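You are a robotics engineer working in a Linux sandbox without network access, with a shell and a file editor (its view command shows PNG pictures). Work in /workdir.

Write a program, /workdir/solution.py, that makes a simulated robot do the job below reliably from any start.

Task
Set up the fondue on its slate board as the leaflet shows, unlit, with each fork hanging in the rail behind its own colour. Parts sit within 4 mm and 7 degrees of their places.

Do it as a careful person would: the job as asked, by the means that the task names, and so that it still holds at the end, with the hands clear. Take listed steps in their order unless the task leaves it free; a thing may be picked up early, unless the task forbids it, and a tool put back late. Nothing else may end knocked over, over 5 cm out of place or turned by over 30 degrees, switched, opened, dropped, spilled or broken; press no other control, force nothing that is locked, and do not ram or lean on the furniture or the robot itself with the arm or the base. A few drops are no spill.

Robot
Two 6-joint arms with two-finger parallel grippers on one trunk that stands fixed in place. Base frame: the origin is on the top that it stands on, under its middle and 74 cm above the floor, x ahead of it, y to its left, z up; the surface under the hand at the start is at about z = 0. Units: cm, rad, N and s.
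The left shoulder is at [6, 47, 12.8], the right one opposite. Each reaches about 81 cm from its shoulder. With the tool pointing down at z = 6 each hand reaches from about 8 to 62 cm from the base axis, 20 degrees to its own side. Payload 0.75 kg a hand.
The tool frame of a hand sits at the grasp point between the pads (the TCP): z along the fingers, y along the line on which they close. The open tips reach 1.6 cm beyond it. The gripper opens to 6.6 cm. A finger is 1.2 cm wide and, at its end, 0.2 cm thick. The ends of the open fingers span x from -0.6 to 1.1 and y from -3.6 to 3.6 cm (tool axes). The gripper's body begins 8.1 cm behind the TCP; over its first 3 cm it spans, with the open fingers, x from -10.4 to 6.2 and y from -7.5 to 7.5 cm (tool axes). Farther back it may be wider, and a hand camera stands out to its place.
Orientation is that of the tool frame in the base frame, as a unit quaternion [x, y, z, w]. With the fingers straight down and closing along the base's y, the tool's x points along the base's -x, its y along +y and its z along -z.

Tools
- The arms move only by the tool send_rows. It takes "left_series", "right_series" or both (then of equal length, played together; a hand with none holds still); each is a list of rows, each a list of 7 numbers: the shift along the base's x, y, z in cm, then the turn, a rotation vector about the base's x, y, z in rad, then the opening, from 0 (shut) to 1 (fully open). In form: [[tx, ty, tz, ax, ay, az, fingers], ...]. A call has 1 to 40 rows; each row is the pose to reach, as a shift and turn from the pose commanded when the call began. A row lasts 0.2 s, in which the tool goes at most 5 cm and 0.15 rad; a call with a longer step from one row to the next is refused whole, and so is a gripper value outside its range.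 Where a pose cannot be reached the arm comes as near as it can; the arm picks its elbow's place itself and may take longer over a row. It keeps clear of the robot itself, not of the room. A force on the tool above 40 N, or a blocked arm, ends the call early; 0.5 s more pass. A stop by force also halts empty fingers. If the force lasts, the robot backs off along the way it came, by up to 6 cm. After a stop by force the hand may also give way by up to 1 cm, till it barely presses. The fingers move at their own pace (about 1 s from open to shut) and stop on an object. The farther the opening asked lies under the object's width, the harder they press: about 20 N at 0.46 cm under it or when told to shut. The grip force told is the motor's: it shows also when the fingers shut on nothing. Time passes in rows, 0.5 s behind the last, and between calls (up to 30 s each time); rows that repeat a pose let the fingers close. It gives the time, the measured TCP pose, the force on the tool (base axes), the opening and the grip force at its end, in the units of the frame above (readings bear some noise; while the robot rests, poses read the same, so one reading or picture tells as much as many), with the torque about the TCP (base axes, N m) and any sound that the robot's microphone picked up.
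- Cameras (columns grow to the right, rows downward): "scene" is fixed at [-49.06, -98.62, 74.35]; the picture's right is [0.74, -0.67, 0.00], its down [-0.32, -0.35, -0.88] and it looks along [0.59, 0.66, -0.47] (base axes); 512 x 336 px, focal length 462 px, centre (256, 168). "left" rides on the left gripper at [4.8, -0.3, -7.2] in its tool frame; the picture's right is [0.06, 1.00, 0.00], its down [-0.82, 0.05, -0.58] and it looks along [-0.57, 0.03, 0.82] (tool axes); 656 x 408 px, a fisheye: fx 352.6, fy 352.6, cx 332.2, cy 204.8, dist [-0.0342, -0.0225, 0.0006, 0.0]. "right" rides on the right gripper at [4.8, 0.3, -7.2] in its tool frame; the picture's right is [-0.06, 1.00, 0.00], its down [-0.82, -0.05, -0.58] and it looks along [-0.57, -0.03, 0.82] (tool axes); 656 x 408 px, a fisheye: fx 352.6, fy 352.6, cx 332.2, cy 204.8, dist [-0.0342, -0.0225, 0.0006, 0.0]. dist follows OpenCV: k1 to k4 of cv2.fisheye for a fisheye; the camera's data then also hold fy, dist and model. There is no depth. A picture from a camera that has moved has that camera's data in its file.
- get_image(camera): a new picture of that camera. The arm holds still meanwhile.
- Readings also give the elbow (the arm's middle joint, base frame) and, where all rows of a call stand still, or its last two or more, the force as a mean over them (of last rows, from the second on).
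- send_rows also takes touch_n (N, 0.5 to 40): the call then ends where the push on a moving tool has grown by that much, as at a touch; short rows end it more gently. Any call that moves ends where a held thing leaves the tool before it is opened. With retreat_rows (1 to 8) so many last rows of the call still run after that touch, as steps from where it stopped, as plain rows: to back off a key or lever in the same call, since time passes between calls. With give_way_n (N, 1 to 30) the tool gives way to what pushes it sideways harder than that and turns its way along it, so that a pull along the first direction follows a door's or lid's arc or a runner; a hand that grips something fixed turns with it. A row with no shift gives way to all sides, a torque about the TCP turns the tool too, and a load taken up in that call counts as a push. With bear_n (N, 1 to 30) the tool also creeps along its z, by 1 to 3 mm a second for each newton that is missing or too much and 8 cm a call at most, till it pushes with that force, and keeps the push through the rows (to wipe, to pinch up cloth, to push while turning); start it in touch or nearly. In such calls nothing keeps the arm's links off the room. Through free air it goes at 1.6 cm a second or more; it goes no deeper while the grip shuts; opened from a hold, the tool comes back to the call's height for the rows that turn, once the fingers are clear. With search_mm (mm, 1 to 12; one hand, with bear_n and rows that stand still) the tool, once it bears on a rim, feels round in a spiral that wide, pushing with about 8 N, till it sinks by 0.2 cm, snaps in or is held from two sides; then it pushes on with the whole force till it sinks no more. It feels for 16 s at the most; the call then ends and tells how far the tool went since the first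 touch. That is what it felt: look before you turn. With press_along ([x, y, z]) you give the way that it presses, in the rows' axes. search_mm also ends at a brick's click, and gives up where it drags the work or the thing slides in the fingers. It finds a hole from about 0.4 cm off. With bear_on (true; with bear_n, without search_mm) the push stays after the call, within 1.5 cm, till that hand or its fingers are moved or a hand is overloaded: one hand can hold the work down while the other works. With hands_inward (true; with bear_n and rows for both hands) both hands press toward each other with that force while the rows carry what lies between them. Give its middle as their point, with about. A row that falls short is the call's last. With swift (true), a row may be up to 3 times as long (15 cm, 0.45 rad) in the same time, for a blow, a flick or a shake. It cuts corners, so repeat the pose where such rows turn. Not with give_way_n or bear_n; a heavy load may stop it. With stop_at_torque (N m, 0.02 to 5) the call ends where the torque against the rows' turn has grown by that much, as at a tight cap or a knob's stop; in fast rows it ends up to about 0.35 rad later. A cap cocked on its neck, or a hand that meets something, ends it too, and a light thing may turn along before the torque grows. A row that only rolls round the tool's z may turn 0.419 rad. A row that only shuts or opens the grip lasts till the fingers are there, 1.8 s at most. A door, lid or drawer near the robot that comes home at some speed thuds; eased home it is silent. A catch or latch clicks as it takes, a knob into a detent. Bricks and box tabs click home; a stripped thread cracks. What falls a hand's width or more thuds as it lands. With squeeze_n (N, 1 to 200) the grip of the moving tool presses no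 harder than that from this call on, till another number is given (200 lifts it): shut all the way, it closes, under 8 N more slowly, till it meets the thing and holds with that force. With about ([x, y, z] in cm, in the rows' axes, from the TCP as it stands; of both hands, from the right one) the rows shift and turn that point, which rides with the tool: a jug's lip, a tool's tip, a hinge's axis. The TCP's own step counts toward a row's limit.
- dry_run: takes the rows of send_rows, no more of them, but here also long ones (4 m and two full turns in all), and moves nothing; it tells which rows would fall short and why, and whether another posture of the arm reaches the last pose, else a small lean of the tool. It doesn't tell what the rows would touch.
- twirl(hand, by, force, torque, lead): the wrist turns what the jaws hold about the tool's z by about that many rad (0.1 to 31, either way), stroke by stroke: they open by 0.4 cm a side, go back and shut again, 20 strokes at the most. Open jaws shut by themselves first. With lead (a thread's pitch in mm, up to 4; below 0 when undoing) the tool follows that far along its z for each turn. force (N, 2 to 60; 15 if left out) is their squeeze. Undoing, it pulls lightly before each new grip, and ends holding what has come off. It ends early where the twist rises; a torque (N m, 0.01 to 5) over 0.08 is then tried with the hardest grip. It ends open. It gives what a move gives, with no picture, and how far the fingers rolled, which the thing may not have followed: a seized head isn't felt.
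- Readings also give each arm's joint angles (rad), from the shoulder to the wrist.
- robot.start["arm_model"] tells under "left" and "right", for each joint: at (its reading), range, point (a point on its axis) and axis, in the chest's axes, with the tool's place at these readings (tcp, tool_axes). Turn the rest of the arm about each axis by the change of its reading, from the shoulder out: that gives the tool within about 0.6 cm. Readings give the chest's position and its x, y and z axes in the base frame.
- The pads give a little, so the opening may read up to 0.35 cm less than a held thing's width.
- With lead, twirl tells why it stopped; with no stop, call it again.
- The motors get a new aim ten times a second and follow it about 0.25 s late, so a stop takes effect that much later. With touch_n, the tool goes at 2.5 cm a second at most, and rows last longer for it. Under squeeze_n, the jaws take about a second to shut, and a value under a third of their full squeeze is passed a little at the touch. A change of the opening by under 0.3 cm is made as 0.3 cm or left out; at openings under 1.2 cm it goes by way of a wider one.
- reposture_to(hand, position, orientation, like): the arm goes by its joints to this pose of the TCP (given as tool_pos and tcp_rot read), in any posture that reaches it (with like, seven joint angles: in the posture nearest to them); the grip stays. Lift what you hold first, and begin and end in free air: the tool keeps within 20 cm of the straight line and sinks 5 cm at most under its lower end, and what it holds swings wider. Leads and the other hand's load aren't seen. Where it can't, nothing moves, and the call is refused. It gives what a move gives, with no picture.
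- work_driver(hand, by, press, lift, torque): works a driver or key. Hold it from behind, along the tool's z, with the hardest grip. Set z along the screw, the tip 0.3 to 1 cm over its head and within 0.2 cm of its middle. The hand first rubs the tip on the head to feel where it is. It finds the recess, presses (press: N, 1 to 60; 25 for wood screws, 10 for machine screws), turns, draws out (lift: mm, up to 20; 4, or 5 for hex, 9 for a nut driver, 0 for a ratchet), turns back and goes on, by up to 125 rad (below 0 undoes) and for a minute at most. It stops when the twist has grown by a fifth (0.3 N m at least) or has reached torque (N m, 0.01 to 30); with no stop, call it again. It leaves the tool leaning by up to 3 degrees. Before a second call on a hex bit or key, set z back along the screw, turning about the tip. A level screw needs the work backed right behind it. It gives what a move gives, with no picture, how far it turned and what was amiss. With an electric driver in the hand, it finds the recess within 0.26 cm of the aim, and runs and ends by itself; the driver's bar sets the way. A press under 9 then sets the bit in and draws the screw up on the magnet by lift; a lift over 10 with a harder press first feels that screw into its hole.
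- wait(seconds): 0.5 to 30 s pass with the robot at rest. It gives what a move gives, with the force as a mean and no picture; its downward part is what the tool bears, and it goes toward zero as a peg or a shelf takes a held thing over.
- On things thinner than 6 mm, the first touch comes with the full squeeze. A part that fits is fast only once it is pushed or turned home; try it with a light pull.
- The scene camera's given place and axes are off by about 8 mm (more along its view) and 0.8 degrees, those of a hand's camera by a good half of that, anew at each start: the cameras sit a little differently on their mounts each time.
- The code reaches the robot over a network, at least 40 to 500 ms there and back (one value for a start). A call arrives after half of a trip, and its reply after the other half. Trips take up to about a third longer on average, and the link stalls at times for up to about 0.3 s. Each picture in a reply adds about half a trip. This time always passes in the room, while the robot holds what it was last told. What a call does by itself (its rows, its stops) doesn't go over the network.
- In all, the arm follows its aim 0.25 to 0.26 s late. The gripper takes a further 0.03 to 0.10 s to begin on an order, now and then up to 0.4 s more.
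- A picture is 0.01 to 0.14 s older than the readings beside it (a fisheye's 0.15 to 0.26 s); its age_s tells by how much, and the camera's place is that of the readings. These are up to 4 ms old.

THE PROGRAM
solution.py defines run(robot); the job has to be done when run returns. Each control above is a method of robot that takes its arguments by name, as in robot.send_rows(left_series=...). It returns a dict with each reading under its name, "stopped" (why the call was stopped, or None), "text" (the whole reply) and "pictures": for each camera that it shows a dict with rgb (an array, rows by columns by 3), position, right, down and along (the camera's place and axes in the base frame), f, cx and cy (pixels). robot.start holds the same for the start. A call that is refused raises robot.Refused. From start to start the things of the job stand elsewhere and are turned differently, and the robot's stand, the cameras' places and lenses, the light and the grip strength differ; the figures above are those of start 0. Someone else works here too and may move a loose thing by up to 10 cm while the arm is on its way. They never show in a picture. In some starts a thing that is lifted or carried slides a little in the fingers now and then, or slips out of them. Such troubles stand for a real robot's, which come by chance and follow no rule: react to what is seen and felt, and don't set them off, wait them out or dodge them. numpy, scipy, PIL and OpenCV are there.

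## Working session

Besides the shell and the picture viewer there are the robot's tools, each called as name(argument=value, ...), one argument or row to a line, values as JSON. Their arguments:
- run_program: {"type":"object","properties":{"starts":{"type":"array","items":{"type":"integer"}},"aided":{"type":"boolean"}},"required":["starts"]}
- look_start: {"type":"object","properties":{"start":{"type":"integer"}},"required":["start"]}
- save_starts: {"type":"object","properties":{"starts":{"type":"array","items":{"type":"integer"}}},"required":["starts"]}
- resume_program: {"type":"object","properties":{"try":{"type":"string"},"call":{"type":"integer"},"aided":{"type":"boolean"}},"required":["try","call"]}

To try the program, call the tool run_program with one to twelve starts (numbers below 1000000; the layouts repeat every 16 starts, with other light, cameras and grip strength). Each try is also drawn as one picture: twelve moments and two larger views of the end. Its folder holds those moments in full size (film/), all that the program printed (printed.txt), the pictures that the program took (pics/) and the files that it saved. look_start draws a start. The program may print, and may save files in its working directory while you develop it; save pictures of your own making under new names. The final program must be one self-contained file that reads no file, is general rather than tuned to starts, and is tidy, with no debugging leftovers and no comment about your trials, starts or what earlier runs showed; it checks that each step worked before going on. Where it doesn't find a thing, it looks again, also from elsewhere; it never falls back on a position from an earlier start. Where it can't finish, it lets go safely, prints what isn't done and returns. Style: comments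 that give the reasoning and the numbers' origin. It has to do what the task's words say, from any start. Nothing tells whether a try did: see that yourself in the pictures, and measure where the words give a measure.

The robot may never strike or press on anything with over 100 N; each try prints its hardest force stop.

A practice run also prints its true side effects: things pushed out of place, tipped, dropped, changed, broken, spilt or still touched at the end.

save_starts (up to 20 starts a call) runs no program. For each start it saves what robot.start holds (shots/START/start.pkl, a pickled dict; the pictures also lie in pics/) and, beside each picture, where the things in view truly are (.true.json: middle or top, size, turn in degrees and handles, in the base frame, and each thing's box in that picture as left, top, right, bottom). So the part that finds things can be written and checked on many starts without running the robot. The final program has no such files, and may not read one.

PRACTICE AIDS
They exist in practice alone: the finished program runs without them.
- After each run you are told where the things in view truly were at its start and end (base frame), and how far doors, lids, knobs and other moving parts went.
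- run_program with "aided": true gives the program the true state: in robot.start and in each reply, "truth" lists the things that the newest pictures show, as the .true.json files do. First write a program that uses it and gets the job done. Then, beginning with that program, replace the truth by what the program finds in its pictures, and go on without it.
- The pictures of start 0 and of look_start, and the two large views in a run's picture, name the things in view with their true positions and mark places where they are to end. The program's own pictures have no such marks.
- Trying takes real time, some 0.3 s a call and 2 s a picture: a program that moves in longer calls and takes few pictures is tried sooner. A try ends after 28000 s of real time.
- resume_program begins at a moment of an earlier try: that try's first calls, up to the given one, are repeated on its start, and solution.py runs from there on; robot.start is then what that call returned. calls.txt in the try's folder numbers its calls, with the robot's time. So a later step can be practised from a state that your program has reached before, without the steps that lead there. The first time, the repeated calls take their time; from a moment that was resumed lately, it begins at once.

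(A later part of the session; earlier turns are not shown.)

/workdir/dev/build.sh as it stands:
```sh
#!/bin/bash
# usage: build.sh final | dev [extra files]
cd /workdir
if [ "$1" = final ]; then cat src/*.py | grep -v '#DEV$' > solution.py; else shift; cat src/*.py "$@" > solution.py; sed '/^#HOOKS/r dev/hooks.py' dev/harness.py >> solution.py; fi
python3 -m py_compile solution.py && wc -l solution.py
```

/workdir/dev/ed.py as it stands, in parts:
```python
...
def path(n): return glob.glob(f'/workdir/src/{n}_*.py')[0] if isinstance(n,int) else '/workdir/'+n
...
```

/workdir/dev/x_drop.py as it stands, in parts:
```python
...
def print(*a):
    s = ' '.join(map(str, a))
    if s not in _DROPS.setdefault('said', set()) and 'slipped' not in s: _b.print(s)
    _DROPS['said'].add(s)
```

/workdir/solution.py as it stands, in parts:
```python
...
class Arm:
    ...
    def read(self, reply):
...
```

```bash
cd /workdir && dev/build.sh final && wc solution.py && awk 'length>120' solution.py | head; grep -n -E 'note\(|shown\(|#DEV|checkpoint|pickle|open\(' solution.py | head; python3 -c "import ast;ast.parse(open('solution.py').read());print('ok')"; ls runs | tail -5
```

```text
2180 solution.py
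  2180  14510 116051 solution.py
ok
037_start316
037_start317
037_start318
037_start319
037_start323
```

run_program(
  starts=[400,401,402,403,404,405,406,407,408,409,410,411],
)

```text
start 400: the program ran to its end; ended at 1282 s after 1024 calls; force stops 0; side effects: none; picture: runs/038_start400/film.png
truly, at the start (base frame, cm): fondue board middle [41.3, 3.6, 6.3], turned -89.0 degrees; burner holder middle [13.3, 4.3, 1.1], turned -38.0 degrees; fuel tin middle [25.7, 3.4, 1.6], turned 113.0 degrees; flame regulator middle [22.5, -9.7, 0.9], turned -116.0 degrees; pot stand middle [36.6, 27.4, 3.5], turned -95.0 degrees; fondue pot middle [54.8, 33.8, 3.6], turned -109.0 degrees; splash guard middle [27.8, 49.7, 1.1], turned 148.0 degrees; fondue fork middle [34.3, -33.7, 1.8], turned -89.0 degrees; fondue fork middle [34.0, -21.1, 1.8], turned -89.0 degrees; fondue fork middle [34.5, -42.1, 1.8], turned -89.0 degrees; fondue fork middle [34.1, -25.3, 1.8], turned -89.0 degrees; fondue fork middle [34.4, -37.9, 1.8], turned -89.0 degrees; fondue fork middle [34.2, -29.5, 1.8], turned -89.0 degrees; fork rest middle [35.6, -31.5, 0.8], turned -89.0 degrees; leaflet middle [70.8, -31.1, 13.3], turned -83.0 degrees
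truly, at the end (base frame, cm): fondue board middle [41.3, 3.6, 6.3], turned -89.0 degrees; burner holder middle [39.1, 3.6, 2.5], turned 24.0 degrees; fuel tin middle [39.1, 3.5, 3.4], turned 91.0 degrees; flame regulator middle [36.5, 3.5, 5.0], turned -179.0 degrees; pot stand middle [39.0, 3.6, 4.9], turned 151.0 degrees; fondue pot middle [39.0, 3.7, 11.3], turned -90.0 degrees; splash guard middle [39.0, 3.7, 15.2], turned -52.0 degrees; fondue fork middle [49.4, 13.8, 11.3], turned -89.0 degrees; fondue fork middle [49.6, 9.8, 11.3], turned -89.0 degrees; fondue fork middle [49.7, 5.8, 11.3], turned -88.0 degrees; fondue fork middle [49.7, 1.7, 11.3], turned -88.0 degrees; fondue fork middle [49.8, -2.3, 11.3], turned -88.0 degrees; fondue fork middle [49.9, -6.3, 11.3], turned -88.0 degrees; fork rest middle [35.6, -31.5, 0.8], turned -89.0 degrees
The fondue is set up.

start 401: the program ran to its end; ended at 1128 s after 917 calls; force stops 0; side effects: none; picture: runs/038_start401/film.png
truly, at the start (base frame, cm): fondue board middle [42.3, -3.1, 6.3], turned -92.0 degrees; burner holder middle [23.7, -11.4, 1.1], turned 31.0 degrees; fuel tin middle [13.2, -13.9, 1.6], turned 177.0 degrees; flame regulator middle [11.4, 5.8, 0.9], turned 110.0 degrees; pot stand middle [22.0, 24.5, 3.5], turned 67.0 degrees; fondue pot middle [43.5, 24.6, 3.6], turned 143.0 degrees; splash guard middle [30.2, 47.4, 1.1], turned -4.0 degrees; fondue fork middle [32.5, -37.6, 1.8], turned -87.0 degrees; fondue fork middle [31.7, -25.0, 1.8], turned -87.0 degrees; fondue fork middle [33.0, -46.0, 1.8], turned -87.0 degrees; fondue fork middle [32.0, -29.2, 1.8], turned -87.0 degrees; fondue fork middle [32.7, -41.8, 1.8], turned -87.0 degrees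; fondue fork middle [32.2, -33.4, 1.8], turned -87.0 degrees; fork rest middle [33.7, -35.4, 0.8], turned -87.0 degrees; leaflet middle [69.3, -33.3, 13.3], turned -96.0 degrees
truly, at the end (base frame, cm): fondue board middle [42.3, -3.1, 6.3], turned -92.0 degrees; burner holder middle [40.1, -3.0, 2.5], turned 103.0 degrees; fuel tin middle [40.0, -3.0, 3.4], turned -119.0 degrees; flame regulator middle [37.5, -3.0, 5.0], turned 179.0 degrees; pot stand middle [40.2, -3.1, 4.9], turned -92.0 degrees; fondue pot middle [40.2, -3.2, 11.3], turned 87.0 degrees; splash guard middle [40.1, -3.2, 15.2], turned -172.0 degrees; fondue fork middle [51.0, 6.6, 11.3], turned -92.0 degrees; fondue fork middle [50.9, 2.6, 11.3], turned -92.0 degrees; fondue fork middle [50.7, -1.4, 11.3], turned -92.0 degrees; fondue fork middle [50.7, -5.4, 11.3], turned -92.0 degrees; fondue fork middle [50.5, -9.4, 11.3], turned -92.0 degrees; fondue fork middle [50.3, -13.4, 11.3], turned -91.0 degrees; fork rest middle [33.7, -35.4, 0.8], turned -87.0 degrees
The fondue is set up.

start 402: the program ran to its end; ended at 1524 s after 1038 calls; force stops 0; side effects: none; picture: runs/038_start402/film.png
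truly, at the start (base frame, cm): fondue board middle [48.4, -1.3, 6.3], turned -2.0 degrees; burner holder middle [34.4, 19.1, 1.1], turned -102.0 degrees; fuel tin middle [17.4, 8.6, 1.6], turned -6.0 degrees; flame regulator middle [23.5, -9.4, 0.9], turned -25.0 degrees; pot stand middle [18.4, 23.1, 3.5], turned 166.0 degrees; fondue pot middle [47.9, 31.5, 3.6], turned -176.0 degrees; splash guard middle [27.5, 41.3, 1.1], turned -133.0 degrees; fondue fork middle [28.3, -37.8, 1.8], turned -68.0 degrees; fondue fork middle [23.5, -26.1, 1.8], turned -68.0 degrees; fondue fork middle [31.5, -45.6, 1.8], turned -68.0 degrees; fondue fork middle [25.1, -30.0, 1.8], turned -68.0 degrees; fondue fork middle [29.9, -41.7, 1.8], turned -68.0 degrees; fondue fork middle [26.7, -33.9, 1.8], turned -68.0 degrees; fork rest middle [28.7, -35.3, 0.8], turned -68.0 degrees; leaflet middle [60.9, -39.1, 13.3], turned -82.0 degrees
truly, at the end (base frame, cm): fondue board middle [48.4, -1.3, 6.3], turned -2.0 degrees; burner holder middle [48.2, -3.5, 2.5], turned -103.0 degrees; fuel tin middle [48.3, -3.5, 3.4], turned -33.0 degrees; flame regulator middle [48.3, -6.1, 5.0], turned -92.0 degrees; pot stand middle [48.3, -3.5, 4.9], turned 119.0 degrees; fondue pot middle [48.2, -3.5, 11.3], turned 178.0 degrees; splash guard middle [48.3, -3.5, 15.2], turned 137.0 degrees; fondue fork middle [38.5, 7.3, 11.3], turned -2.0 degrees; fondue fork middle [42.5, 7.2, 11.3], turned -2.0 degrees; fondue fork middle [46.6, 7.2, 11.3], turned -2.0 degrees; fondue fork middle [50.6, 7.0, 11.3], turned -2.0 degrees; fondue fork middle [54.6, 7.0, 11.3], turned -1.0 degrees; fondue fork middle [58.6, 6.8, 11.3], turned -2.0 degrees; fork rest middle [28.7, -35.3, 0.8], turned -68.0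 degrees; leaflet middle [60.9, -39.1, 13.3], turned -82.0 degrees
Setback: the left arm finds no free way.
Setback: the left arm finds no free way.
The fondue is set up.

start 403: the program ran to its end; ended at 1428 s after 948 calls; force stops 0; side effects: none; picture: runs/038_start403/film.png
truly, at the start (base frame, cm): fondue board middle [36.2, 0.8, 6.3], turned -95.0 degrees; burner holder middle [32.3, 22.3, 1.1], turned 112.0 degrees; fuel tin middle [12.9, 11.4, 1.6], turned -114.0 degrees; flame regulator middle [15.5, -2.5, 0.9], turned -112.0 degrees; pot stand middle [10.2, 27.4, 3.5], turned -143.0 degrees; fondue pot middle [53.4, 31.0, 3.6], turned 46.0 degrees; splash guard middle [29.9, 42.5, 1.1], turned 99.0 degrees; fondue fork middle [36.9, -32.8, 1.8], turned -90.0 degrees; fondue fork middle [36.9, -20.2, 1.8], turned -90.0 degrees; fondue fork middle [36.9, -41.2, 1.8], turned -90.0 degrees; fondue fork middle [36.9, -24.4, 1.8], turned -90.0 degrees; fondue fork middle [36.9, -37.0, 1.8], turned -90.0 degrees; fondue fork middle [36.9, -28.6, 1.8], turned -90.0 degrees; fork rest middle [38.2, -30.7, 0.8], turned -90.0 degrees; leaflet middle [65.0, -31.6, 13.3], turned -85.0 degrees
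truly, at the end (base frame, cm): fondue board middle [36.2, 0.8, 6.3], turned -95.0 degrees; burner holder middle [34.1, 1.0, 2.5], turned -150.0 degrees; fuel tin middle [34.1, 0.9, 3.4], turned 171.0 degrees; flame regulator middle [31.5, 1.2, 5.0], turned 174.0 degrees; pot stand middle [34.0, 1.0, 4.9], turned 24.0 degrees; fondue pot middle [34.0, 1.1, 11.3], turned -95.0 degrees; splash guard middle [34.0, 1.1, 15.2], turned -69.0 degrees; fondue fork middle [45.5, 9.9, 11.3], turned -96.0 degrees; fondue fork middle [45.1, 5.9, 11.3], turned -96.0 degrees; fondue fork middle [44.7, 2.0, 11.3], turned -95.0 degrees; fondue fork middle [44.4, -2.0, 11.3], turned -95.0 degrees; fondue fork middle [44.0, -6.0, 11.3], turned -95.0 degrees; fondue fork middle [43.6, -10.0, 11.3], turned -96.0 degrees; fork rest middle [38.2, -30.7, 0.8], turned -90.0 degrees
Setback: the fondue pot is not where it was.
The fondue is set up.

start 404: the program ran to its end; ended at 1256 s after 872 calls; force stops 0; side effects: none; picture: runs/038_start404/film.png
truly, at the start (base frame, cm): fondue board middle [41.5, -10.5, 6.3], turned -91.0 degrees; burner holder middle [19.6, -1.9, 1.1], turned -173.0 degrees; fuel tin middle [18.5, 11.6, 1.6], turned -99.0 degrees; flame regulator middle [18.7, -22.6, 0.9], turned -68.0 degrees; pot stand middle [29.5, 13.5, 3.5], turned -85.0 degrees; fondue pot middle [53.6, 22.6, 3.6], turned 152.0 degrees; splash guard middle [23.4, 29.8, 1.1], turned -12.0 degrees; fondue fork middle [41.5, -46.5, 1.8], turned -73.0 degrees; fondue fork middle [37.9, -34.4, 1.8], turned -73.0 degrees; fondue fork middle [43.9, -54.5, 1.8], turned -73.0 degrees; fondue fork middle [39.1, -38.4, 1.8], turned -73.0 degrees; fondue fork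 middle [42.7, -50.5, 1.8], turned -73.0 degrees; fondue fork middle [40.3, -42.4, 1.8], turned -73.0 degrees; fork rest middle [42.2, -44.1, 0.8], turned -73.0 degrees; leaflet middle [67.3, -36.3, 13.3], turned -90.0 degrees
truly, at the end (base frame, cm): fondue board middle [41.6, -10.5, 6.3], turned -91.0 degrees; burner holder middle [39.3, -10.5, 2.5], turned -144.0 degrees; flame regulator middle [36.8, -10.5, 5.0], turned 179.0 degrees; pot stand middle [39.3, -10.5, 4.9], turned -91.0 degrees; fondue pot middle [39.4, -10.4, 11.3], turned 89.0 degrees; splash guard middle [39.5, -10.4, 15.2], turned -103.0 degrees; fondue fork middle [50.1, -0.6, 11.3], turned -90.0 degrees; fondue fork middle [50.0, -4.6, 11.3], turned -90.0 degrees; fondue fork middle [50.0, -8.6, 11.3], turned -90.0 degrees; fondue fork middle [50.0, -12.6, 11.3], turned -90.0 degrees; fondue fork middle [49.9, -16.5, 11.3], turned -90.0 degrees; fondue fork middle [49.8, -20.6, 11.3], turned -90.0 degrees; fork rest middle [42.2, -44.1, 0.8], turned -73.0 degrees
The fondue is set up.

start 405: the program ran to its end; ended at 1462 s after 1104 calls; force stops 0; side effects: none; picture: runs/038_start405/film.png
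truly, at the start (base frame, cm): fondue board middle [35.5, 5.5, 6.3], turned -89.0 degrees; burner holder middle [14.9, 8.8, 1.1], turned 106.0 degrees; fuel tin middle [17.5, 0.8, 1.6], turned -178.0 degrees; flame regulator middle [12.9, -7.9, 0.9], turned 171.0 degrees; pot stand middle [8.6, 21.2, 3.5], turned -101.0 degrees; fondue pot middle [46.8, 36.8, 3.6], turned -165.0 degrees; splash guard middle [27.9, 56.6, 1.1], turned 171.0 degrees; fondue fork middle [37.7, -27.9, 1.8], turned -91.0 degrees; fondue fork middle [37.9, -15.3, 1.8], turned -91.0 degrees; fondue fork middle [37.6, -36.3, 1.8], turned -91.0 degrees; fondue fork middle [37.8, -19.5, 1.8], turned -91.0 degrees; fondue fork middle [37.6, -32.1, 1.8], turned -91.0 degrees; fondue fork middle [37.7, -23.7, 1.8], turned -91.0 degrees; fork rest middle [39.0, -25.8, 0.8], turned -91.0 degrees; leaflet middle [64.0, -27.8, 13.3], turned -82.0 degrees
truly, at the end (base frame, cm): fondue board middle [35.5, 5.5, 6.3], turned -89.0 degrees; burner holder middle [33.3, 5.5, 2.5], turned 32.0 degrees; fuel tin middle [33.3, 5.5, 3.4], turned -6.0 degrees; flame regulator middle [30.7, 5.5, 5.0], turned -179.0 degrees; pot stand middle [33.3, 5.5, 4.9], turned 151.0 degrees; fondue pot middle [33.3, 5.4, 11.3], turned 92.0 degrees; splash guard middle [33.3, 5.4, 15.2], turned -21.0 degrees; fondue fork middle [43.7, 15.7, 11.3], turned -89.0 degrees; fondue fork middle [43.8, 11.7, 11.3], turned -89.0 degrees; fondue fork middle [43.9, 7.8, 11.3], turned -88.0 degrees; fondue fork middle [44.0, 3.8, 11.3], turned -88.0 degrees; fondue fork middle [44.1, -0.3, 11.3], turned -88.0 degrees; fondue fork middle [44.2, -4.3, 11.3], turned -88.0 degrees; fork rest middle [39.0, -25.8, 0.8], turned -91.0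 degrees
Setback: the fuel tin is not where it was.
The fondue is set up.

start 406: the program ran to its end; ended at 1220 s after 971 calls; force stops 0; side effects: none; picture: runs/038_start406/film.png
truly, at the start (base frame, cm): fondue board middle [39.9, -3.5, 6.3], turned -91.0 degrees; burner holder middle [18.0, 10.2, 1.1], turned -14.0 degrees; fuel tin middle [14.7, -9.3, 1.6], turned 145.0 degrees; flame regulator middle [23.7, -7.3, 0.9], turned -88.0 degrees; pot stand middle [29.5, 19.5, 3.5], turned -91.0 degrees; fondue pot middle [48.6, 26.1, 3.6], turned -53.0 degrees; splash guard middle [27.2, 44.5, 1.1], turned 165.0 degrees; fondue fork middle [28.5, -38.3, 1.8], turned -71.0 degrees; fondue fork middle [24.3, -26.4, 1.8], turned -71.0 degrees; fondue fork middle [31.3, -46.2, 1.8], turned -71.0 degrees; fondue fork middle [25.7, -30.3, 1.8], turned -71.0 degrees; fondue fork middle [29.9, -42.2, 1.8], turned -71.0 degrees; fondue fork middle [27.1, -34.3, 1.8], turned -71.0 degrees; fork rest middle [29.0, -35.9, 0.8], turned -71.0 degrees; leaflet middle [65.0, -34.7, 13.3], turned -82.0 degrees
truly, at the end (base frame, cm): fondue board middle [39.9, -3.5, 6.3], turned -91.0 degrees; burner holder middle [37.7, -3.5, 2.5], turned -75.0 degrees; fuel tin middle [37.8, -3.4, 3.4], turned -163.0 degrees; flame regulator middle [35.1, -3.5, 5.0], turned 179.0 degrees; pot stand middle [37.7, -3.5, 4.9], turned 149.0 degrees; fondue pot middle [37.7, -3.4, 11.3], turned -89.0 degrees; splash guard middle [37.7, -3.4, 15.2], turned 0.0 degrees; fondue fork middle [48.5, 6.3, 11.3], turned -90.0 degrees; fondue fork middle [48.4, 2.4, 11.3], turned -91.0 degrees; fondue fork middle [48.4, -1.6, 11.3], turned -91.0 degrees; fondue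 fork middle [48.3, -5.6, 11.3], turned -91.0 degrees; fondue fork middle [48.2, -9.6, 11.3], turned -91.0 degrees; fondue fork middle [48.1, -13.6, 11.3], turned -91.0 degrees; fork rest middle [29.0, -35.9, 0.8], turned -71.0 degrees
The fondue is set up.

start 407: the program ran to its end; ended at 1369 s after 1162 calls; force stops 0; side effects: none; picture: runs/038_start407/film.png
truly, at the start (base frame, cm): fondue board middle [37.5, 6.2, 6.3], turned -90.0 degrees; burner holder middle [13.9, 8.8, 1.1], turned -151.0 degrees; fuel tin middle [21.9, 18.2, 1.6], turned 137.0 degrees; flame regulator middle [14.6, -3.1, 0.9], turned 172.0 degrees; pot stand middle [30.2, 34.2, 3.5], turned -176.0 degrees; fondue pot middle [48.5, 40.4, 3.6], turned -62.0 degrees; splash guard middle [27.5, 53.8, 1.1], turned -74.0 degrees; fondue fork middle [29.9, -26.0, 1.8], turned -97.0 degrees; fondue fork middle [31.5, -13.5, 1.8], turned -97.0 degrees; fondue fork middle [28.9, -34.4, 1.8], turned -97.0 degrees; fondue fork middle [31.0, -17.7, 1.8], turned -97.0 degrees; fondue fork middle [29.4, -30.2, 1.8], turned -97.0 degrees; fondue fork middle [30.4, -21.9, 1.8], turned -97.0 degrees; fork rest middle [31.5, -24.1, 0.8], turned -97.0 degrees; leaflet middle [54.1, -32.9, 13.3], turned -88.0 degrees
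truly, at the end (base frame, cm): fondue board middle [37.5, 6.2, 6.3], turned -90.0 degrees; burner holder middle [35.3, 6.2, 2.5], turned -28.0 degrees; fuel tin middle [35.3, 6.2, 3.4], turned 52.0 degrees; flame regulator middle [32.6, 6.3, 5.0], turned -180.0 degrees; pot stand middle [35.3, 6.2, 4.9], turned 30.0 degrees; fondue pot middle [35.2, 6.1, 11.3], turned -90.0 degrees; splash guard middle [35.3, 6.0, 15.2], turned -31.0 degrees; fondue fork middle [45.9, 16.2, 11.3], turned -90.0 degrees; fondue fork middle [45.9, 12.3, 11.3], turned -90.0 degrees; fondue fork middle [45.9, 8.3, 11.3], turned -90.0 degrees; fondue fork middle [45.9, 4.3, 11.3], turned -89.0 degrees; fondue fork middle [46.0, 0.2, 11.3], turned -89.0 degrees; fondue fork middle [46.0, -3.7, 11.3], turned -89.0 degrees; leaflet middle [54.1, -32.9, 13.3], turned -88.0 degrees; fork rest middle [31.5, -24.1, 0.8], turned -97.0 degrees
The fondue is set up.

start 408: the program ran to its end; ended at 1548 s after 1060 calls; force stops 0; side effects: none; picture: runs/038_start408/film.png
truly, at the start (base frame, cm): fondue board middle [51.8, 0.7, 6.3], turned -9.0 degrees; burner holder middle [35.0, 22.3, 1.1], turned -3.0 degrees; fuel tin middle [21.2, -4.1, 1.6], turned 64.0 degrees; flame regulator middle [21.0, -25.6, 0.9], turned -82.0 degrees; pot stand middle [22.5, 20.0, 3.5], turned -115.0 degrees; fondue pot middle [54.9, 28.3, 3.6], turned -71.0 degrees; splash guard middle [28.5, 42.6, 1.1], turned 41.0 degrees; fondue fork middle [34.7, -38.7, 1.8], turned -96.0 degrees; fondue fork middle [36.1, -26.2, 1.8], turned -96.0 degrees; fondue fork middle [33.8, -47.0, 1.8], turned -96.0 degrees; fondue fork middle [35.6, -30.3, 1.8], turned -96.0 degrees; fondue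 fork middle [34.2, -42.9, 1.8], turned -96.0 degrees; fondue fork middle [35.2, -34.5, 1.8], turned -96.0 degrees; fork rest middle [36.2, -36.7, 0.8], turned -96.0 degrees; leaflet middle [58.7, -36.3, 13.3], turned -98.0 degrees
truly, at the end (base frame, cm): fondue board middle [51.8, 0.7, 6.3], turned -9.0 degrees; flame regulator middle [51.0, -4.2, 5.0], turned -99.0 degrees; pot stand middle [51.4, -1.4, 4.9], turned -9.0 degrees; fondue pot middle [51.4, -1.3, 11.3], turned -9.0 degrees; splash guard middle [51.5, -1.3, 15.2], turned -74.0 degrees; fondue fork middle [43.3, 10.6, 11.3], turned -9.0 degrees; fondue fork middle [47.2, 9.9, 11.3], turned -9.0 degrees; fondue fork middle [51.1, 9.4, 11.3], turned -9.0 degrees; fondue fork middle [55.1, 8.7, 11.3], turned -9.0 degrees; fondue fork middle [59.0, 8.1, 11.3], turned -9.0 degrees; fondue fork middle [63.0, 7.4, 11.3], turned -9.0 degrees; fork rest middle [36.2, -36.7, 0.8], turned -96.0 degrees; leaflet middle [58.7, -36.3, 13.3], turned -98.0 degrees
The fondue is set up.

start 409: the program ran to its end; ended at 1350 s after 1063 calls; force stops 0; side effects: none; picture: runs/038_start409/film.png
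truly, at the start (base frame, cm): fondue board middle [41.9, 5.3, 6.3], turned -91.0 degrees; burner holder middle [17.3, 12.9, 1.1], turned 148.0 degrees; fuel tin middle [14.7, 28.7, 1.6], turned -1.0 degrees; flame regulator middle [23.1, 1.3, 0.9], turned 139.0 degrees; pot stand middle [26.8, 28.0, 3.5], turned -86.0 degrees; fondue pot middle [66.1, 22.1, 3.6], turned 28.0 degrees; splash guard middle [38.6, 54.1, 1.1], turned -180.0 degrees; fondue fork middle [25.2, -27.2, 1.8], turned -112.0 degrees; fondue fork middle [30.0, -15.6, 1.8], turned -112.0 degrees; fondue fork middle [22.0, -35.0, 1.8], turned -112.0 degrees; fondue fork middle [28.4, -19.5, 1.8], turned -112.0 degrees; fondue fork middle [23.6, -31.1, 1.8], turned -112.0 degrees; fondue fork middle [26.8, -23.4, 1.8], turned -112.0 degrees; fork rest middle [27.2, -25.8, 0.8], turned -112.0 degrees; leaflet middle [67.1, -21.0, 13.3], turned -81.0 degrees
truly, at the end (base frame, cm): fondue board middle [41.9, 5.3, 6.3], turned -91.0 degrees; burner holder middle [39.7, 5.3, 2.5], turned 72.0 degrees; fuel tin middle [39.7, 5.4, 3.4], turned -73.0 degrees; flame regulator middle [37.1, 5.4, 5.0], turned 179.0 degrees; pot stand middle [39.7, 5.3, 4.9], turned 149.0 degrees; fondue pot middle [39.7, 5.3, 11.3], turned 90.0 degrees; splash guard middle [39.7, 5.2, 15.2], turned 0.0 degrees; fondue fork middle [50.5, 15.1, 11.3], turned -91.0 degrees; fondue fork middle [50.5, 11.2, 11.3], turned -92.0 degrees; fondue fork middle [50.3, 7.1, 11.3], turned -91.0 degrees; fondue fork middle [50.3, 3.1, 11.3], turned -91.0 degrees; fondue fork middle [50.2, -0.9, 11.3], turned -91.0 degrees; fork rest middle [27.2, -25.8, 0.8], turned -112.0 degrees
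The fondue is set up.

start 410: the program ran to its end; ended at 1125 s after 925 calls; force stops 0; side effects: none; picture: runs/038_start410/film.png
truly, at the start (base frame, cm): fondue board middle [41.9, -3.4, 6.3], turned -91.0 degrees; burner holder middle [18.5, 2.2, 1.1], turned -172.0 degrees; fuel tin middle [16.0, -10.0, 1.6], turned 160.0 degrees; flame regulator middle [24.8, -15.9, 0.9], turned -80.0 degrees; pot stand middle [22.5, 23.1, 3.5], turned -178.0 degrees; fondue pot middle [54.3, 24.9, 3.6], turned -28.0 degrees; splash guard middle [25.2, 44.7, 1.1], turned -86.0 degrees; fondue fork middle [35.0, -38.4, 1.8], turned -123.0 degrees; fondue fork middle [41.7, -27.8, 1.8], turned -123.0 degrees; fondue fork middle [30.5, -45.5, 1.8], turned -123.0 degrees; fondue fork middle [39.5, -31.3, 1.8], turned -123.0 degrees; fondue fork middle [32.7, -41.9, 1.8], turned -123.0 degrees; fondue fork middle [37.2, -34.8, 1.8], turned -123.0 degrees; fork rest middle [37.2, -37.3, 0.8], turned -123.0 degrees; leaflet middle [69.0, -28.6, 13.3], turned -101.0 degrees
truly, at the end (base frame, cm): fondue board middle [41.9, -3.4, 6.3], turned -91.0 degrees; burner holder middle [39.7, -3.4, 2.5], turned 157.0 degrees; fuel tin middle [39.8, -3.4, 3.4], turned 42.0 degrees; flame regulator middle [37.2, -3.4, 5.0], turned 179.0 degrees; pot stand middle [39.7, -3.4, 4.9], turned 29.0 degrees; fondue pot middle [39.7, -3.4, 11.3], turned -92.0 degrees; splash guard middle [39.8, -3.4, 15.2], turned -23.0 degrees; fondue fork middle [50.5, 6.4, 11.3], turned -91.0 degrees; fondue fork middle [50.5, 2.4, 11.3], turned -91.0 degrees; fondue fork middle [50.4, -1.6, 11.3], turned -91.0 degrees; fondue fork middle [50.3, -5.6, 11.3], turned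 -91.0 degrees; fondue fork middle [50.1, -9.6, 11.3], turned -92.0 degrees; fondue fork middle [50.1, -13.7, 11.3], turned -92.0 degrees; fork rest middle [37.2, -37.3, 0.8], turned -123.0 degrees
The fondue is set up.

start 411: the program ran to its end; ended at 1534 s after 1012 calls; force stops 0; side effects: none; picture: runs/038_start411/film.png
truly, at the start (base frame, cm): fondue board middle [37.2, 2.0, 6.3], turned -92.0 degrees; burner holder middle [13.4, 17.6, 1.1], turned 117.0 degrees; fuel tin middle [17.1, -0.3, 1.6], turned 175.0 degrees; flame regulator middle [10.3, -15.6, 0.9], turned -91.0 degrees; pot stand middle [21.9, 29.7, 3.5], turned -96.0 degrees; fondue pot middle [46.1, 33.2, 3.6], turned 156.0 degrees; splash guard middle [22.9, 50.9, 1.1], turned -141.0 degrees; fondue fork middle [30.7, -31.0, 1.8], turned -120.0 degrees; fondue fork middle [37.0, -20.1, 1.8], turned -120.0 degrees; fondue fork middle [26.5, -38.3, 1.8], turned -120.0 degrees; fondue fork middle [34.9, -23.7, 1.8], turned -120.0 degrees; fondue fork middle [28.6, -34.6, 1.8], turned -120.0 degrees; fondue fork middle [32.8, -27.4, 1.8], turned -120.0 degrees; fork rest middle [32.9, -29.8, 0.8], turned -120.0 degrees; leaflet middle [63.5, -21.1, 13.3], turned -80.0 degrees
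truly, at the end (base frame, cm): fondue board middle [37.2, 2.0, 6.3], turned -92.0 degrees; burner holder middle [35.1, 2.0, 2.5], turned 40.0 degrees; fuel tin middle [35.0, 2.0, 3.4], turned 177.0 degrees; flame regulator middle [32.3, 2.2, 5.0], turned 178.0 degrees; pot stand middle [35.0, 2.1, 4.9], turned 148.0 degrees; fondue pot middle [34.9, 2.0, 11.3], turned 89.0 degrees; splash guard middle [34.9, 2.0, 15.2], turned -66.0 degrees; fondue fork middle [45.9, 11.7, 11.3], turned -92.0 degrees; fondue fork middle [45.8, 7.7, 11.3], turned -92.0 degrees; fondue fork middle [45.7, 3.7, 11.3], turned -92.0 degrees; fondue fork middle [45.5, -0.3, 11.3], turned -92.0 degrees; fondue fork middle [45.4, -4.3, 11.3], turned -92.0 degrees; fondue fork middle [45.3, -8.2, 11.3], turned -92.0 degrees; fork rest middle [32.9, -29.8, 0.8], turned -120.0 degrees
The fondue is set up.
```

View /workdir/runs/038_start409/film.png

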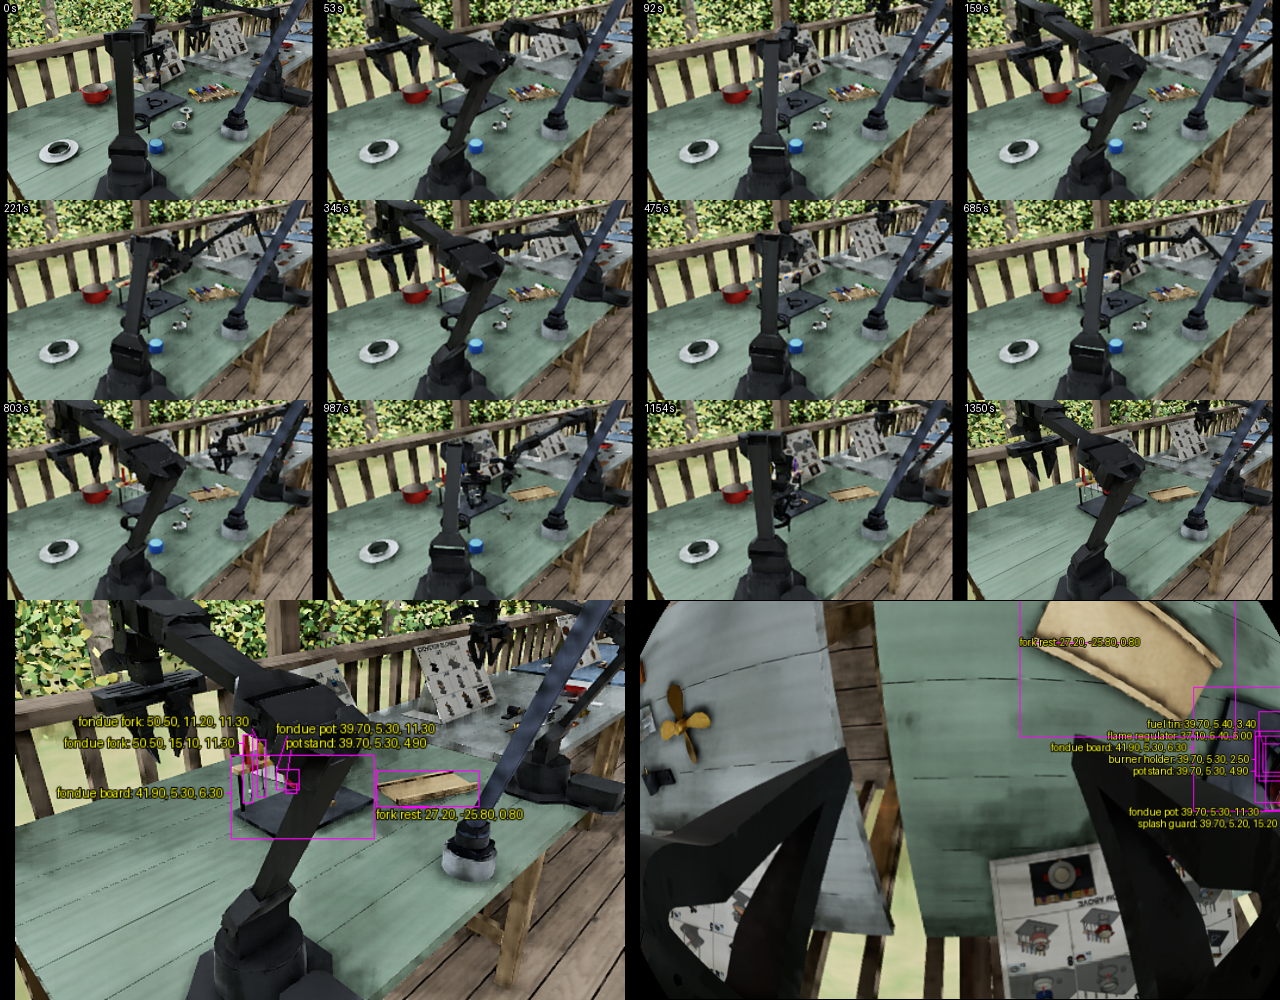

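```bash
cd /workdir && ls runs/038_start409 runs/038_start409/film; ls runs/038_start409/pics | tail -12; tail -15 runs/038_start409/calls.txt; cat runs/038_start409/printed.txt
```

```text
runs/038_start409:
calls.txt
film
film.png
pics
printed.txt
solution.py

runs/038_start409/film:
00_0s.png
01_53s.png
02_92s.png
03_159s.png
04_221s.png
05_345s.png
06_475s.png
07_685s.png
08_803s.png
09_987s.png
10_1154s.png
11_1350s.png
956_left.json
956_left.png
958_right.json
958_right.png
964_left.json
964_left.png
968_left.json
968_left.png
984_right.json
984_right.png
987_right.json
987_right.png
1049 1332.7 s send_rows
1050 1333.5 s send_rows
1051 1334.4 s send_rows
1052 1336.0 s send_rows
1053 1336.8 s send_rows
1054 1337.6 s send_rows
1055 1338.4 s send_rows
1056 1339.2 s send_rows
1057 1340.6 s send_rows
1058 1341.4 s send_rows
1059 1341.5 s get_image
1060 1342.4 s send_rows
1061 1342.5 s get_image
1062 1346.2 s send_rows
1063 1349.6 s send_rows
The fondue is set up.
```

```bash
cd /workdir && cat > tmp/lastpics.py <<'E'
import sys,glob,os,cv2,numpy as np
rows=[]
n=int(sys.argv[1])
for r in sys.argv[3:]:
    fs=sorted(glob.glob(f'runs/038_start{r}/pics/*.png'),key=lambda f:int(os.path.basename(f).split('_')[0]))
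    fs=[f for f in fs if 'scene' not in f][-n:]
    ims=[]
    for f in fs:
        im=cv2.resize(cv2.imread(f),(656,408))
        cv2.putText(im,f'{r} {os.path.basename(f)}',(10,25),0,0.7,(0,255,255),2)
        ims.append(im)
    rows+=ims
while len(rows)%3: rows.append(np.zeros_like(rows[0]))
cv2.imwrite(sys.argv[2],np.vstack([np.hstack(rows[i:i+3]) for i in range(0,len(rows),3)]))
E
python3 tmp/lastpics.py 6 tmp/a.png 409
```

```text
(no output)
```

View /workdir/tmp/a.png

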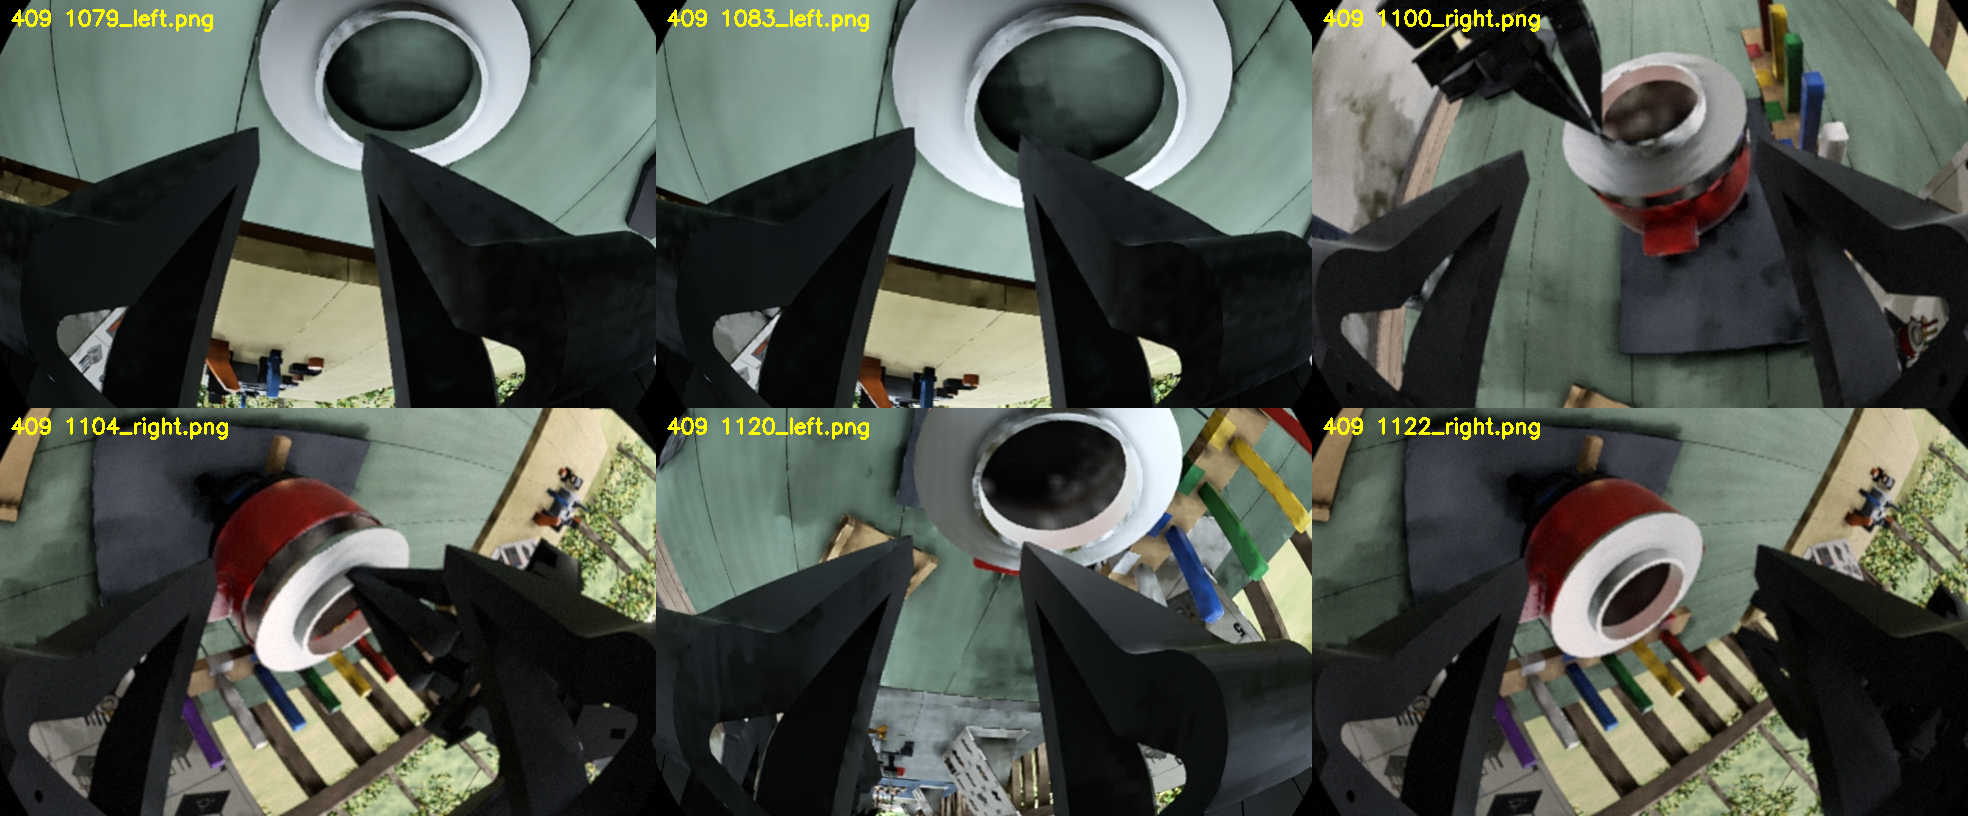

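```bash
cd /workdir && cat > tmp/meas.py <<'E'
import numpy as np
N=None
# board; holder; tin; regulator; stand; pot; guard; forks (x, y, yaw), copied from the end truth of run 038
D={400:[(41.3,3.6,-89),(39.1,3.6),(39.1,3.5),(36.5,3.5,-179),(39.0,3.6,151),(39.0,3.7,-90),(39.0,3.7),[(49.4,13.8),(49.6,9.8),(49.7,5.8),(49.7,1.7),(49.8,-2.3),(49.9,-6.3)]],
401:[(42.3,-3.1,-92),(40.1,-3.0),(40.0,-3.0),(37.5,-3.0,179),(40.2,-3.1,-92),(40.2,-3.2,87),(40.1,-3.2),[(51.0,6.6),(50.9,2.6),(50.7,-1.4),(50.7,-5.4),(50.5,-9.4),(50.3,-13.4)]],
402:[(48.4,-1.3,-2),(48.2,-3.5),(48.3,-3.5),(48.3,-6.1,-92),(48.3,-3.5,119),(48.2,-3.5,178),(48.3,-3.5),[(38.5,7.3),(42.5,7.2),(46.6,7.2),(50.6,7.0),(54.6,7.0),(58.6,6.8)]],
403:[(36.2,0.8,-95),(34.1,1.0),(34.1,0.9),(31.5,1.2,174),(34.0,1.0,24),(34.0,1.1,-95),(34.0,1.1),[(45.5,9.9),(45.1,5.9),(44.7,2.0),(44.4,-2.0),(44.0,-6.0),(43.6,-10.0)]],
404:[(41.6,-10.5,-91),(39.3,-10.5),N,(36.8,-10.5,179),(39.3,-10.5,-91),(39.4,-10.4,89),(39.5,-10.4),[(50.1,-0.6),(50.0,-4.6),(50.0,-8.6),(50.0,-12.6),(49.9,-16.5),(49.8,-20.6)]],
405:[(35.5,5.5,-89),(33.3,5.5),(33.3,5.5),(30.7,5.5,-179),(33.3,5.5,151),(33.3,5.4,92),(33.3,5.4),[(43.7,15.7),(43.8,11.7),(43.9,7.8),(44.0,3.8),(44.1,-0.3),(44.2,-4.3)]],
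406:[(39.9,-3.5,-91),(37.7,-3.5),(37.8,-3.4),(35.1,-3.5,179),(37.7,-3.5,149),(37.7,-3.4,-89),(37.7,-3.4),[(48.5,6.3),(48.4,2.4),(48.4,-1.6),(48.3,-5.6),(48.2,-9.6),(48.1,-13.6)]],
407:[(37.5,6.2,-90),(35.3,6.2),(35.3,6.2),(32.6,6.3,-180),(35.3,6.2,30),(35.2,6.1,-90),(35.3,6.0),[(45.9,16.2),(45.9,12.3),(45.9,8.3),(45.9,4.3),(46.0,0.2),(46.0,-3.7)]],
408:[(51.8,0.7,-9),N,N,(51.0,-4.2,-99),(51.4,-1.4,-9),(51.4,-1.3,-9),(51.5,-1.3),[(43.3,10.6),(47.2,9.9),(51.1,9.4),(55.1,8.7),(59.0,8.1),(63.0,7.4)]],
409:[(41.9,5.3,-91),(39.7,5.3),(39.7,5.4),(37.1,5.4,179),(39.7,5.3,149),(39.7,5.3,90),(39.7,5.2),[(50.5,15.1),(50.5,11.2),(50.3,7.1),(50.3,3.1),(50.2,-0.9)]],
410:[(41.9,-3.4,-91),(39.7,-3.4),(39.8,-3.4),(37.2,-3.4,179),(39.7,-3.4,29),(39.7,-3.4,-92),(39.8,-3.4),[(50.5,6.4),(50.5,2.4),(50.4,-1.6),(50.3,-5.6),(50.1,-9.6),(50.1,-13.7)]],
411:[(37.2,2.0,-92),(35.1,2.0),(35.0,2.0),(32.3,2.2,178),(35.0,2.1,148),(34.9,2.0,89),(34.9,2.0),[(45.9,11.7),(45.8,7.7),(45.7,3.7),(45.5,-0.3),(45.4,-4.3),(45.3,-8.2)]]}
w=lambda a,m:abs((a+m/2)%m-m/2)
for s,(b,h,t,r,st,p,g,f) in D.items():
    a=np.radians(b[2]);R=np.array([[np.cos(a),-np.sin(a)],[np.sin(a),np.cos(a)]]);P=lambda x,y:np.array(b[:2])+R@[x,y]
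    e=[np.linalg.norm(np.array(q[:2])-P(0,-2.2)) for q in (h,t,st,p,g) if q]+[np.linalg.norm(np.array(r[:2])-P(0,-4.8))]
    ef=[np.linalg.norm(np.array(q)-P(-10+4*i,8.4)) for i,q in enumerate(f)]
    print(s,'parts %.1f mm  forks %.1f mm  turns %d deg'%(10*max(e),10*max(ef),max(w(r[2]-b[2]+90,360),w(st[2]-b[2],120),w(p[2]-b[2],180))))
E
python3 tmp/meas.py; cat runs/038_start4*/printed.txt | sort | uniq -c; for d in runs/038_start4*; do cmp $d/solution.py solution.py; done; grep -n 'Setback' solution.py | head -50
cat > tmp/sheet.py <<'E'
import sys,glob,os,cv2,numpy as np
ims=[]
for r in sys.argv[2:]:
    fs=sorted(glob.glob(f'runs/038_start{r}/pics/*.png'),key=lambda f:int(os.path.basename(f).split('_')[0]))
    fs=[f for f in fs if 'scene' not in f]
    for f in fs[-61:-17:4]+fs[-1:]:
        im=cv2.resize(cv2.imread(f),(492,306))
        cv2.putText(im,f'{r} {os.path.basename(f)}',(10,25),0,0.6,(0,255,255),2)
        ims.append(im)
cv2.imwrite(sys.argv[1],np.vstack([np.hstack(ims[i:i+4]) for i in range(0,len(ims),4)]))
E
python3 tmp/sheet.py tmp/b.png 404 408
```

```text
400 parts 1.7 mm  forks 1.4 mm  turns 1 deg
401 parts 2.0 mm  forks 0.8 mm  turns 1 deg
402 parts 1.2 mm  forks 2.5 mm  turns 1 deg
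403 parts 1.3 mm  forks 1.5 mm  turns 1 deg
404 parts 1.2 mm  forks 1.5 mm  turns 0 deg
405 parts 0.8 mm  forks 1.7 mm  turns 1 deg
406 parts 1.2 mm  forks 0.8 mm  turns 2 deg
407 parts 2.0 mm  forks 1.4 mm  turns 0 deg
408 parts 1.8 mm  forks 1.0 mm  turns 0 deg
409 parts 1.4 mm  forks 1.1 mm  turns 1 deg
410 parts 1.3 mm  forks 1.6 mm  turns 1 deg
411 parts 1.3 mm  forks 1.0 mm  turns 1 deg
      1 Setback: the fondue pot is not where it was.
      1 Setback: the fuel tin is not where it was.
      2 Setback: the left arm finds no free way.
     12 The fondue is set up.
2113:            print(f"Setback: {trouble}.")
```

View /workdir/tmp/b.png

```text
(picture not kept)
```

```bash
cd /workdir && sed -n 2098,2180p solution.py; grep -n -i -E 'slip|left the|leaves' solution.py | head -20; grep -n 'except ' solution.py; cat runs/038_start4*/calls.txt | cut -d' ' -f4- | sort | uniq -c
```

```text
    def seated(self, part):
        """The task allows 4 mm and 7 degrees; a quarter of that is kept back for the error of measuring."""
        if part.lost or self.bench.holder(part):
            return False
        error = inv(self.bench.board.pose @ part.seat) @ part.pose
        turned = abs(wrap(heading(error), part.period)) if part.period else 0.0
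        return np.linalg.norm(error[:2, 3]) < 0.3 and abs(error[2, 3]) < 0.35 and lean(error) < 0.06 and turned < 0.09

    def attempt(self, step, *args):
        """Do a step and return whether it worked. If not, get the hands into the free."""
        try:
            step(*args)
            return True
        except (Trouble, ValueError) as trouble:  # the latter comes from a fit that has nothing to go on
            print(f"Setback: {trouble}.")
        if step != self.hands.withdraw:
            for arm in self.bench.arms:
                self.attempt(self.hands.withdraw, arm)
        return False

    def advance(self, part):
        """One move of a part toward its seat. What will not go in as it is held is left somewhere and gripped anew."""
        bench = self.bench
        self.eyes.survey()
        for thing in (bench.board, part):
            if thing.lost:
                raise Trouble(f"the {thing.name} is nowhere in sight")
        arm = bench.holder(part)
        try:
            if arm:
                self.hands.place(arm, destination(bench, arm, self.setbacks))
            elif not self.seated(part):
                move = plan(bench, part)
                arm, self.setbacks = move.arm, 0
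                self.hands.pick(part, move)
                self.hands.place(arm, move.goal)
        except Trouble:
            part.failures.append(arm)
            self.setbacks += 1
            raise

    def install(self, part):
        """Move a part until it is seated, and return whether it is. Either way the hands end empty."""
        for _ in range(12):
            if self.seated(part) or part.given_up or self.bench.board.given_up:
                break
            self.attempt(self.advance, part)
        arm = self.bench.holder(part)
        if arm and not self.attempt(lambda: self.hands.place(arm, destination(self.bench, arm, 3))):
            self.attempt(self.hands.give_up, arm)
        return self.seated(part)

    def prepare(self):
        for step in (self.eyes.calibrate, self.eyes.survey):
            if not any(self.attempt(step) for _ in range(3)):
                return False
        self.bench.unexplored = []
        return True

    def set_up(self):
        """The forks go in from the far end of the rail on, so that none is in the way of the next.
        Each part of the stack needs the one below."""
        shoulder = point(inv(self.bench.board.pose), self.bench.arms[1].chain.shoulder)
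        self.forks.sort(key=lambda fork: -np.linalg.norm(fork.seat[:3, 3] - shoulder))
        for fork in 2 * self.forks:  # one that has failed gets another turn when the others are out of its way
            self.install(fork)
        for part in self.stack:
            if not self.install(part):
                break

    def finish(self):
        for arm in 2 * self.bench.arms:
            self.attempt(self.bench.park, arm)
        missing = [part.name for part in self.bench.parts if not self.seated(part)]
        print("Not in place: " + ", ".join(missing) + "." if missing else "The fondue is set up.")


def run(robot):
    job = Job(robot)
    if job.prepare():
        job.set_up()
    job.finish()
1108:                raise Trouble(f"the {part.name} has slipped out")
1624:        """A part that has left the hand may lean on something, and a fork may be rolled over or
1790:EASY = 6.0            # the cost of a move that leaves joints and hand ample room
2074:        elif arm.grip == 0 and not at_part:  # its load has slipped out, and may stand just below
1092:            except self.robot.Refused as refusal:
1154:        except self.robot.Refused as refusal:
2112:        except (Trouble, ValueError) as trouble:  # the latter comes from a fit that has nothing to go on
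2135:        except Trouble:
   1456 get_image
  10640 send_rows
```

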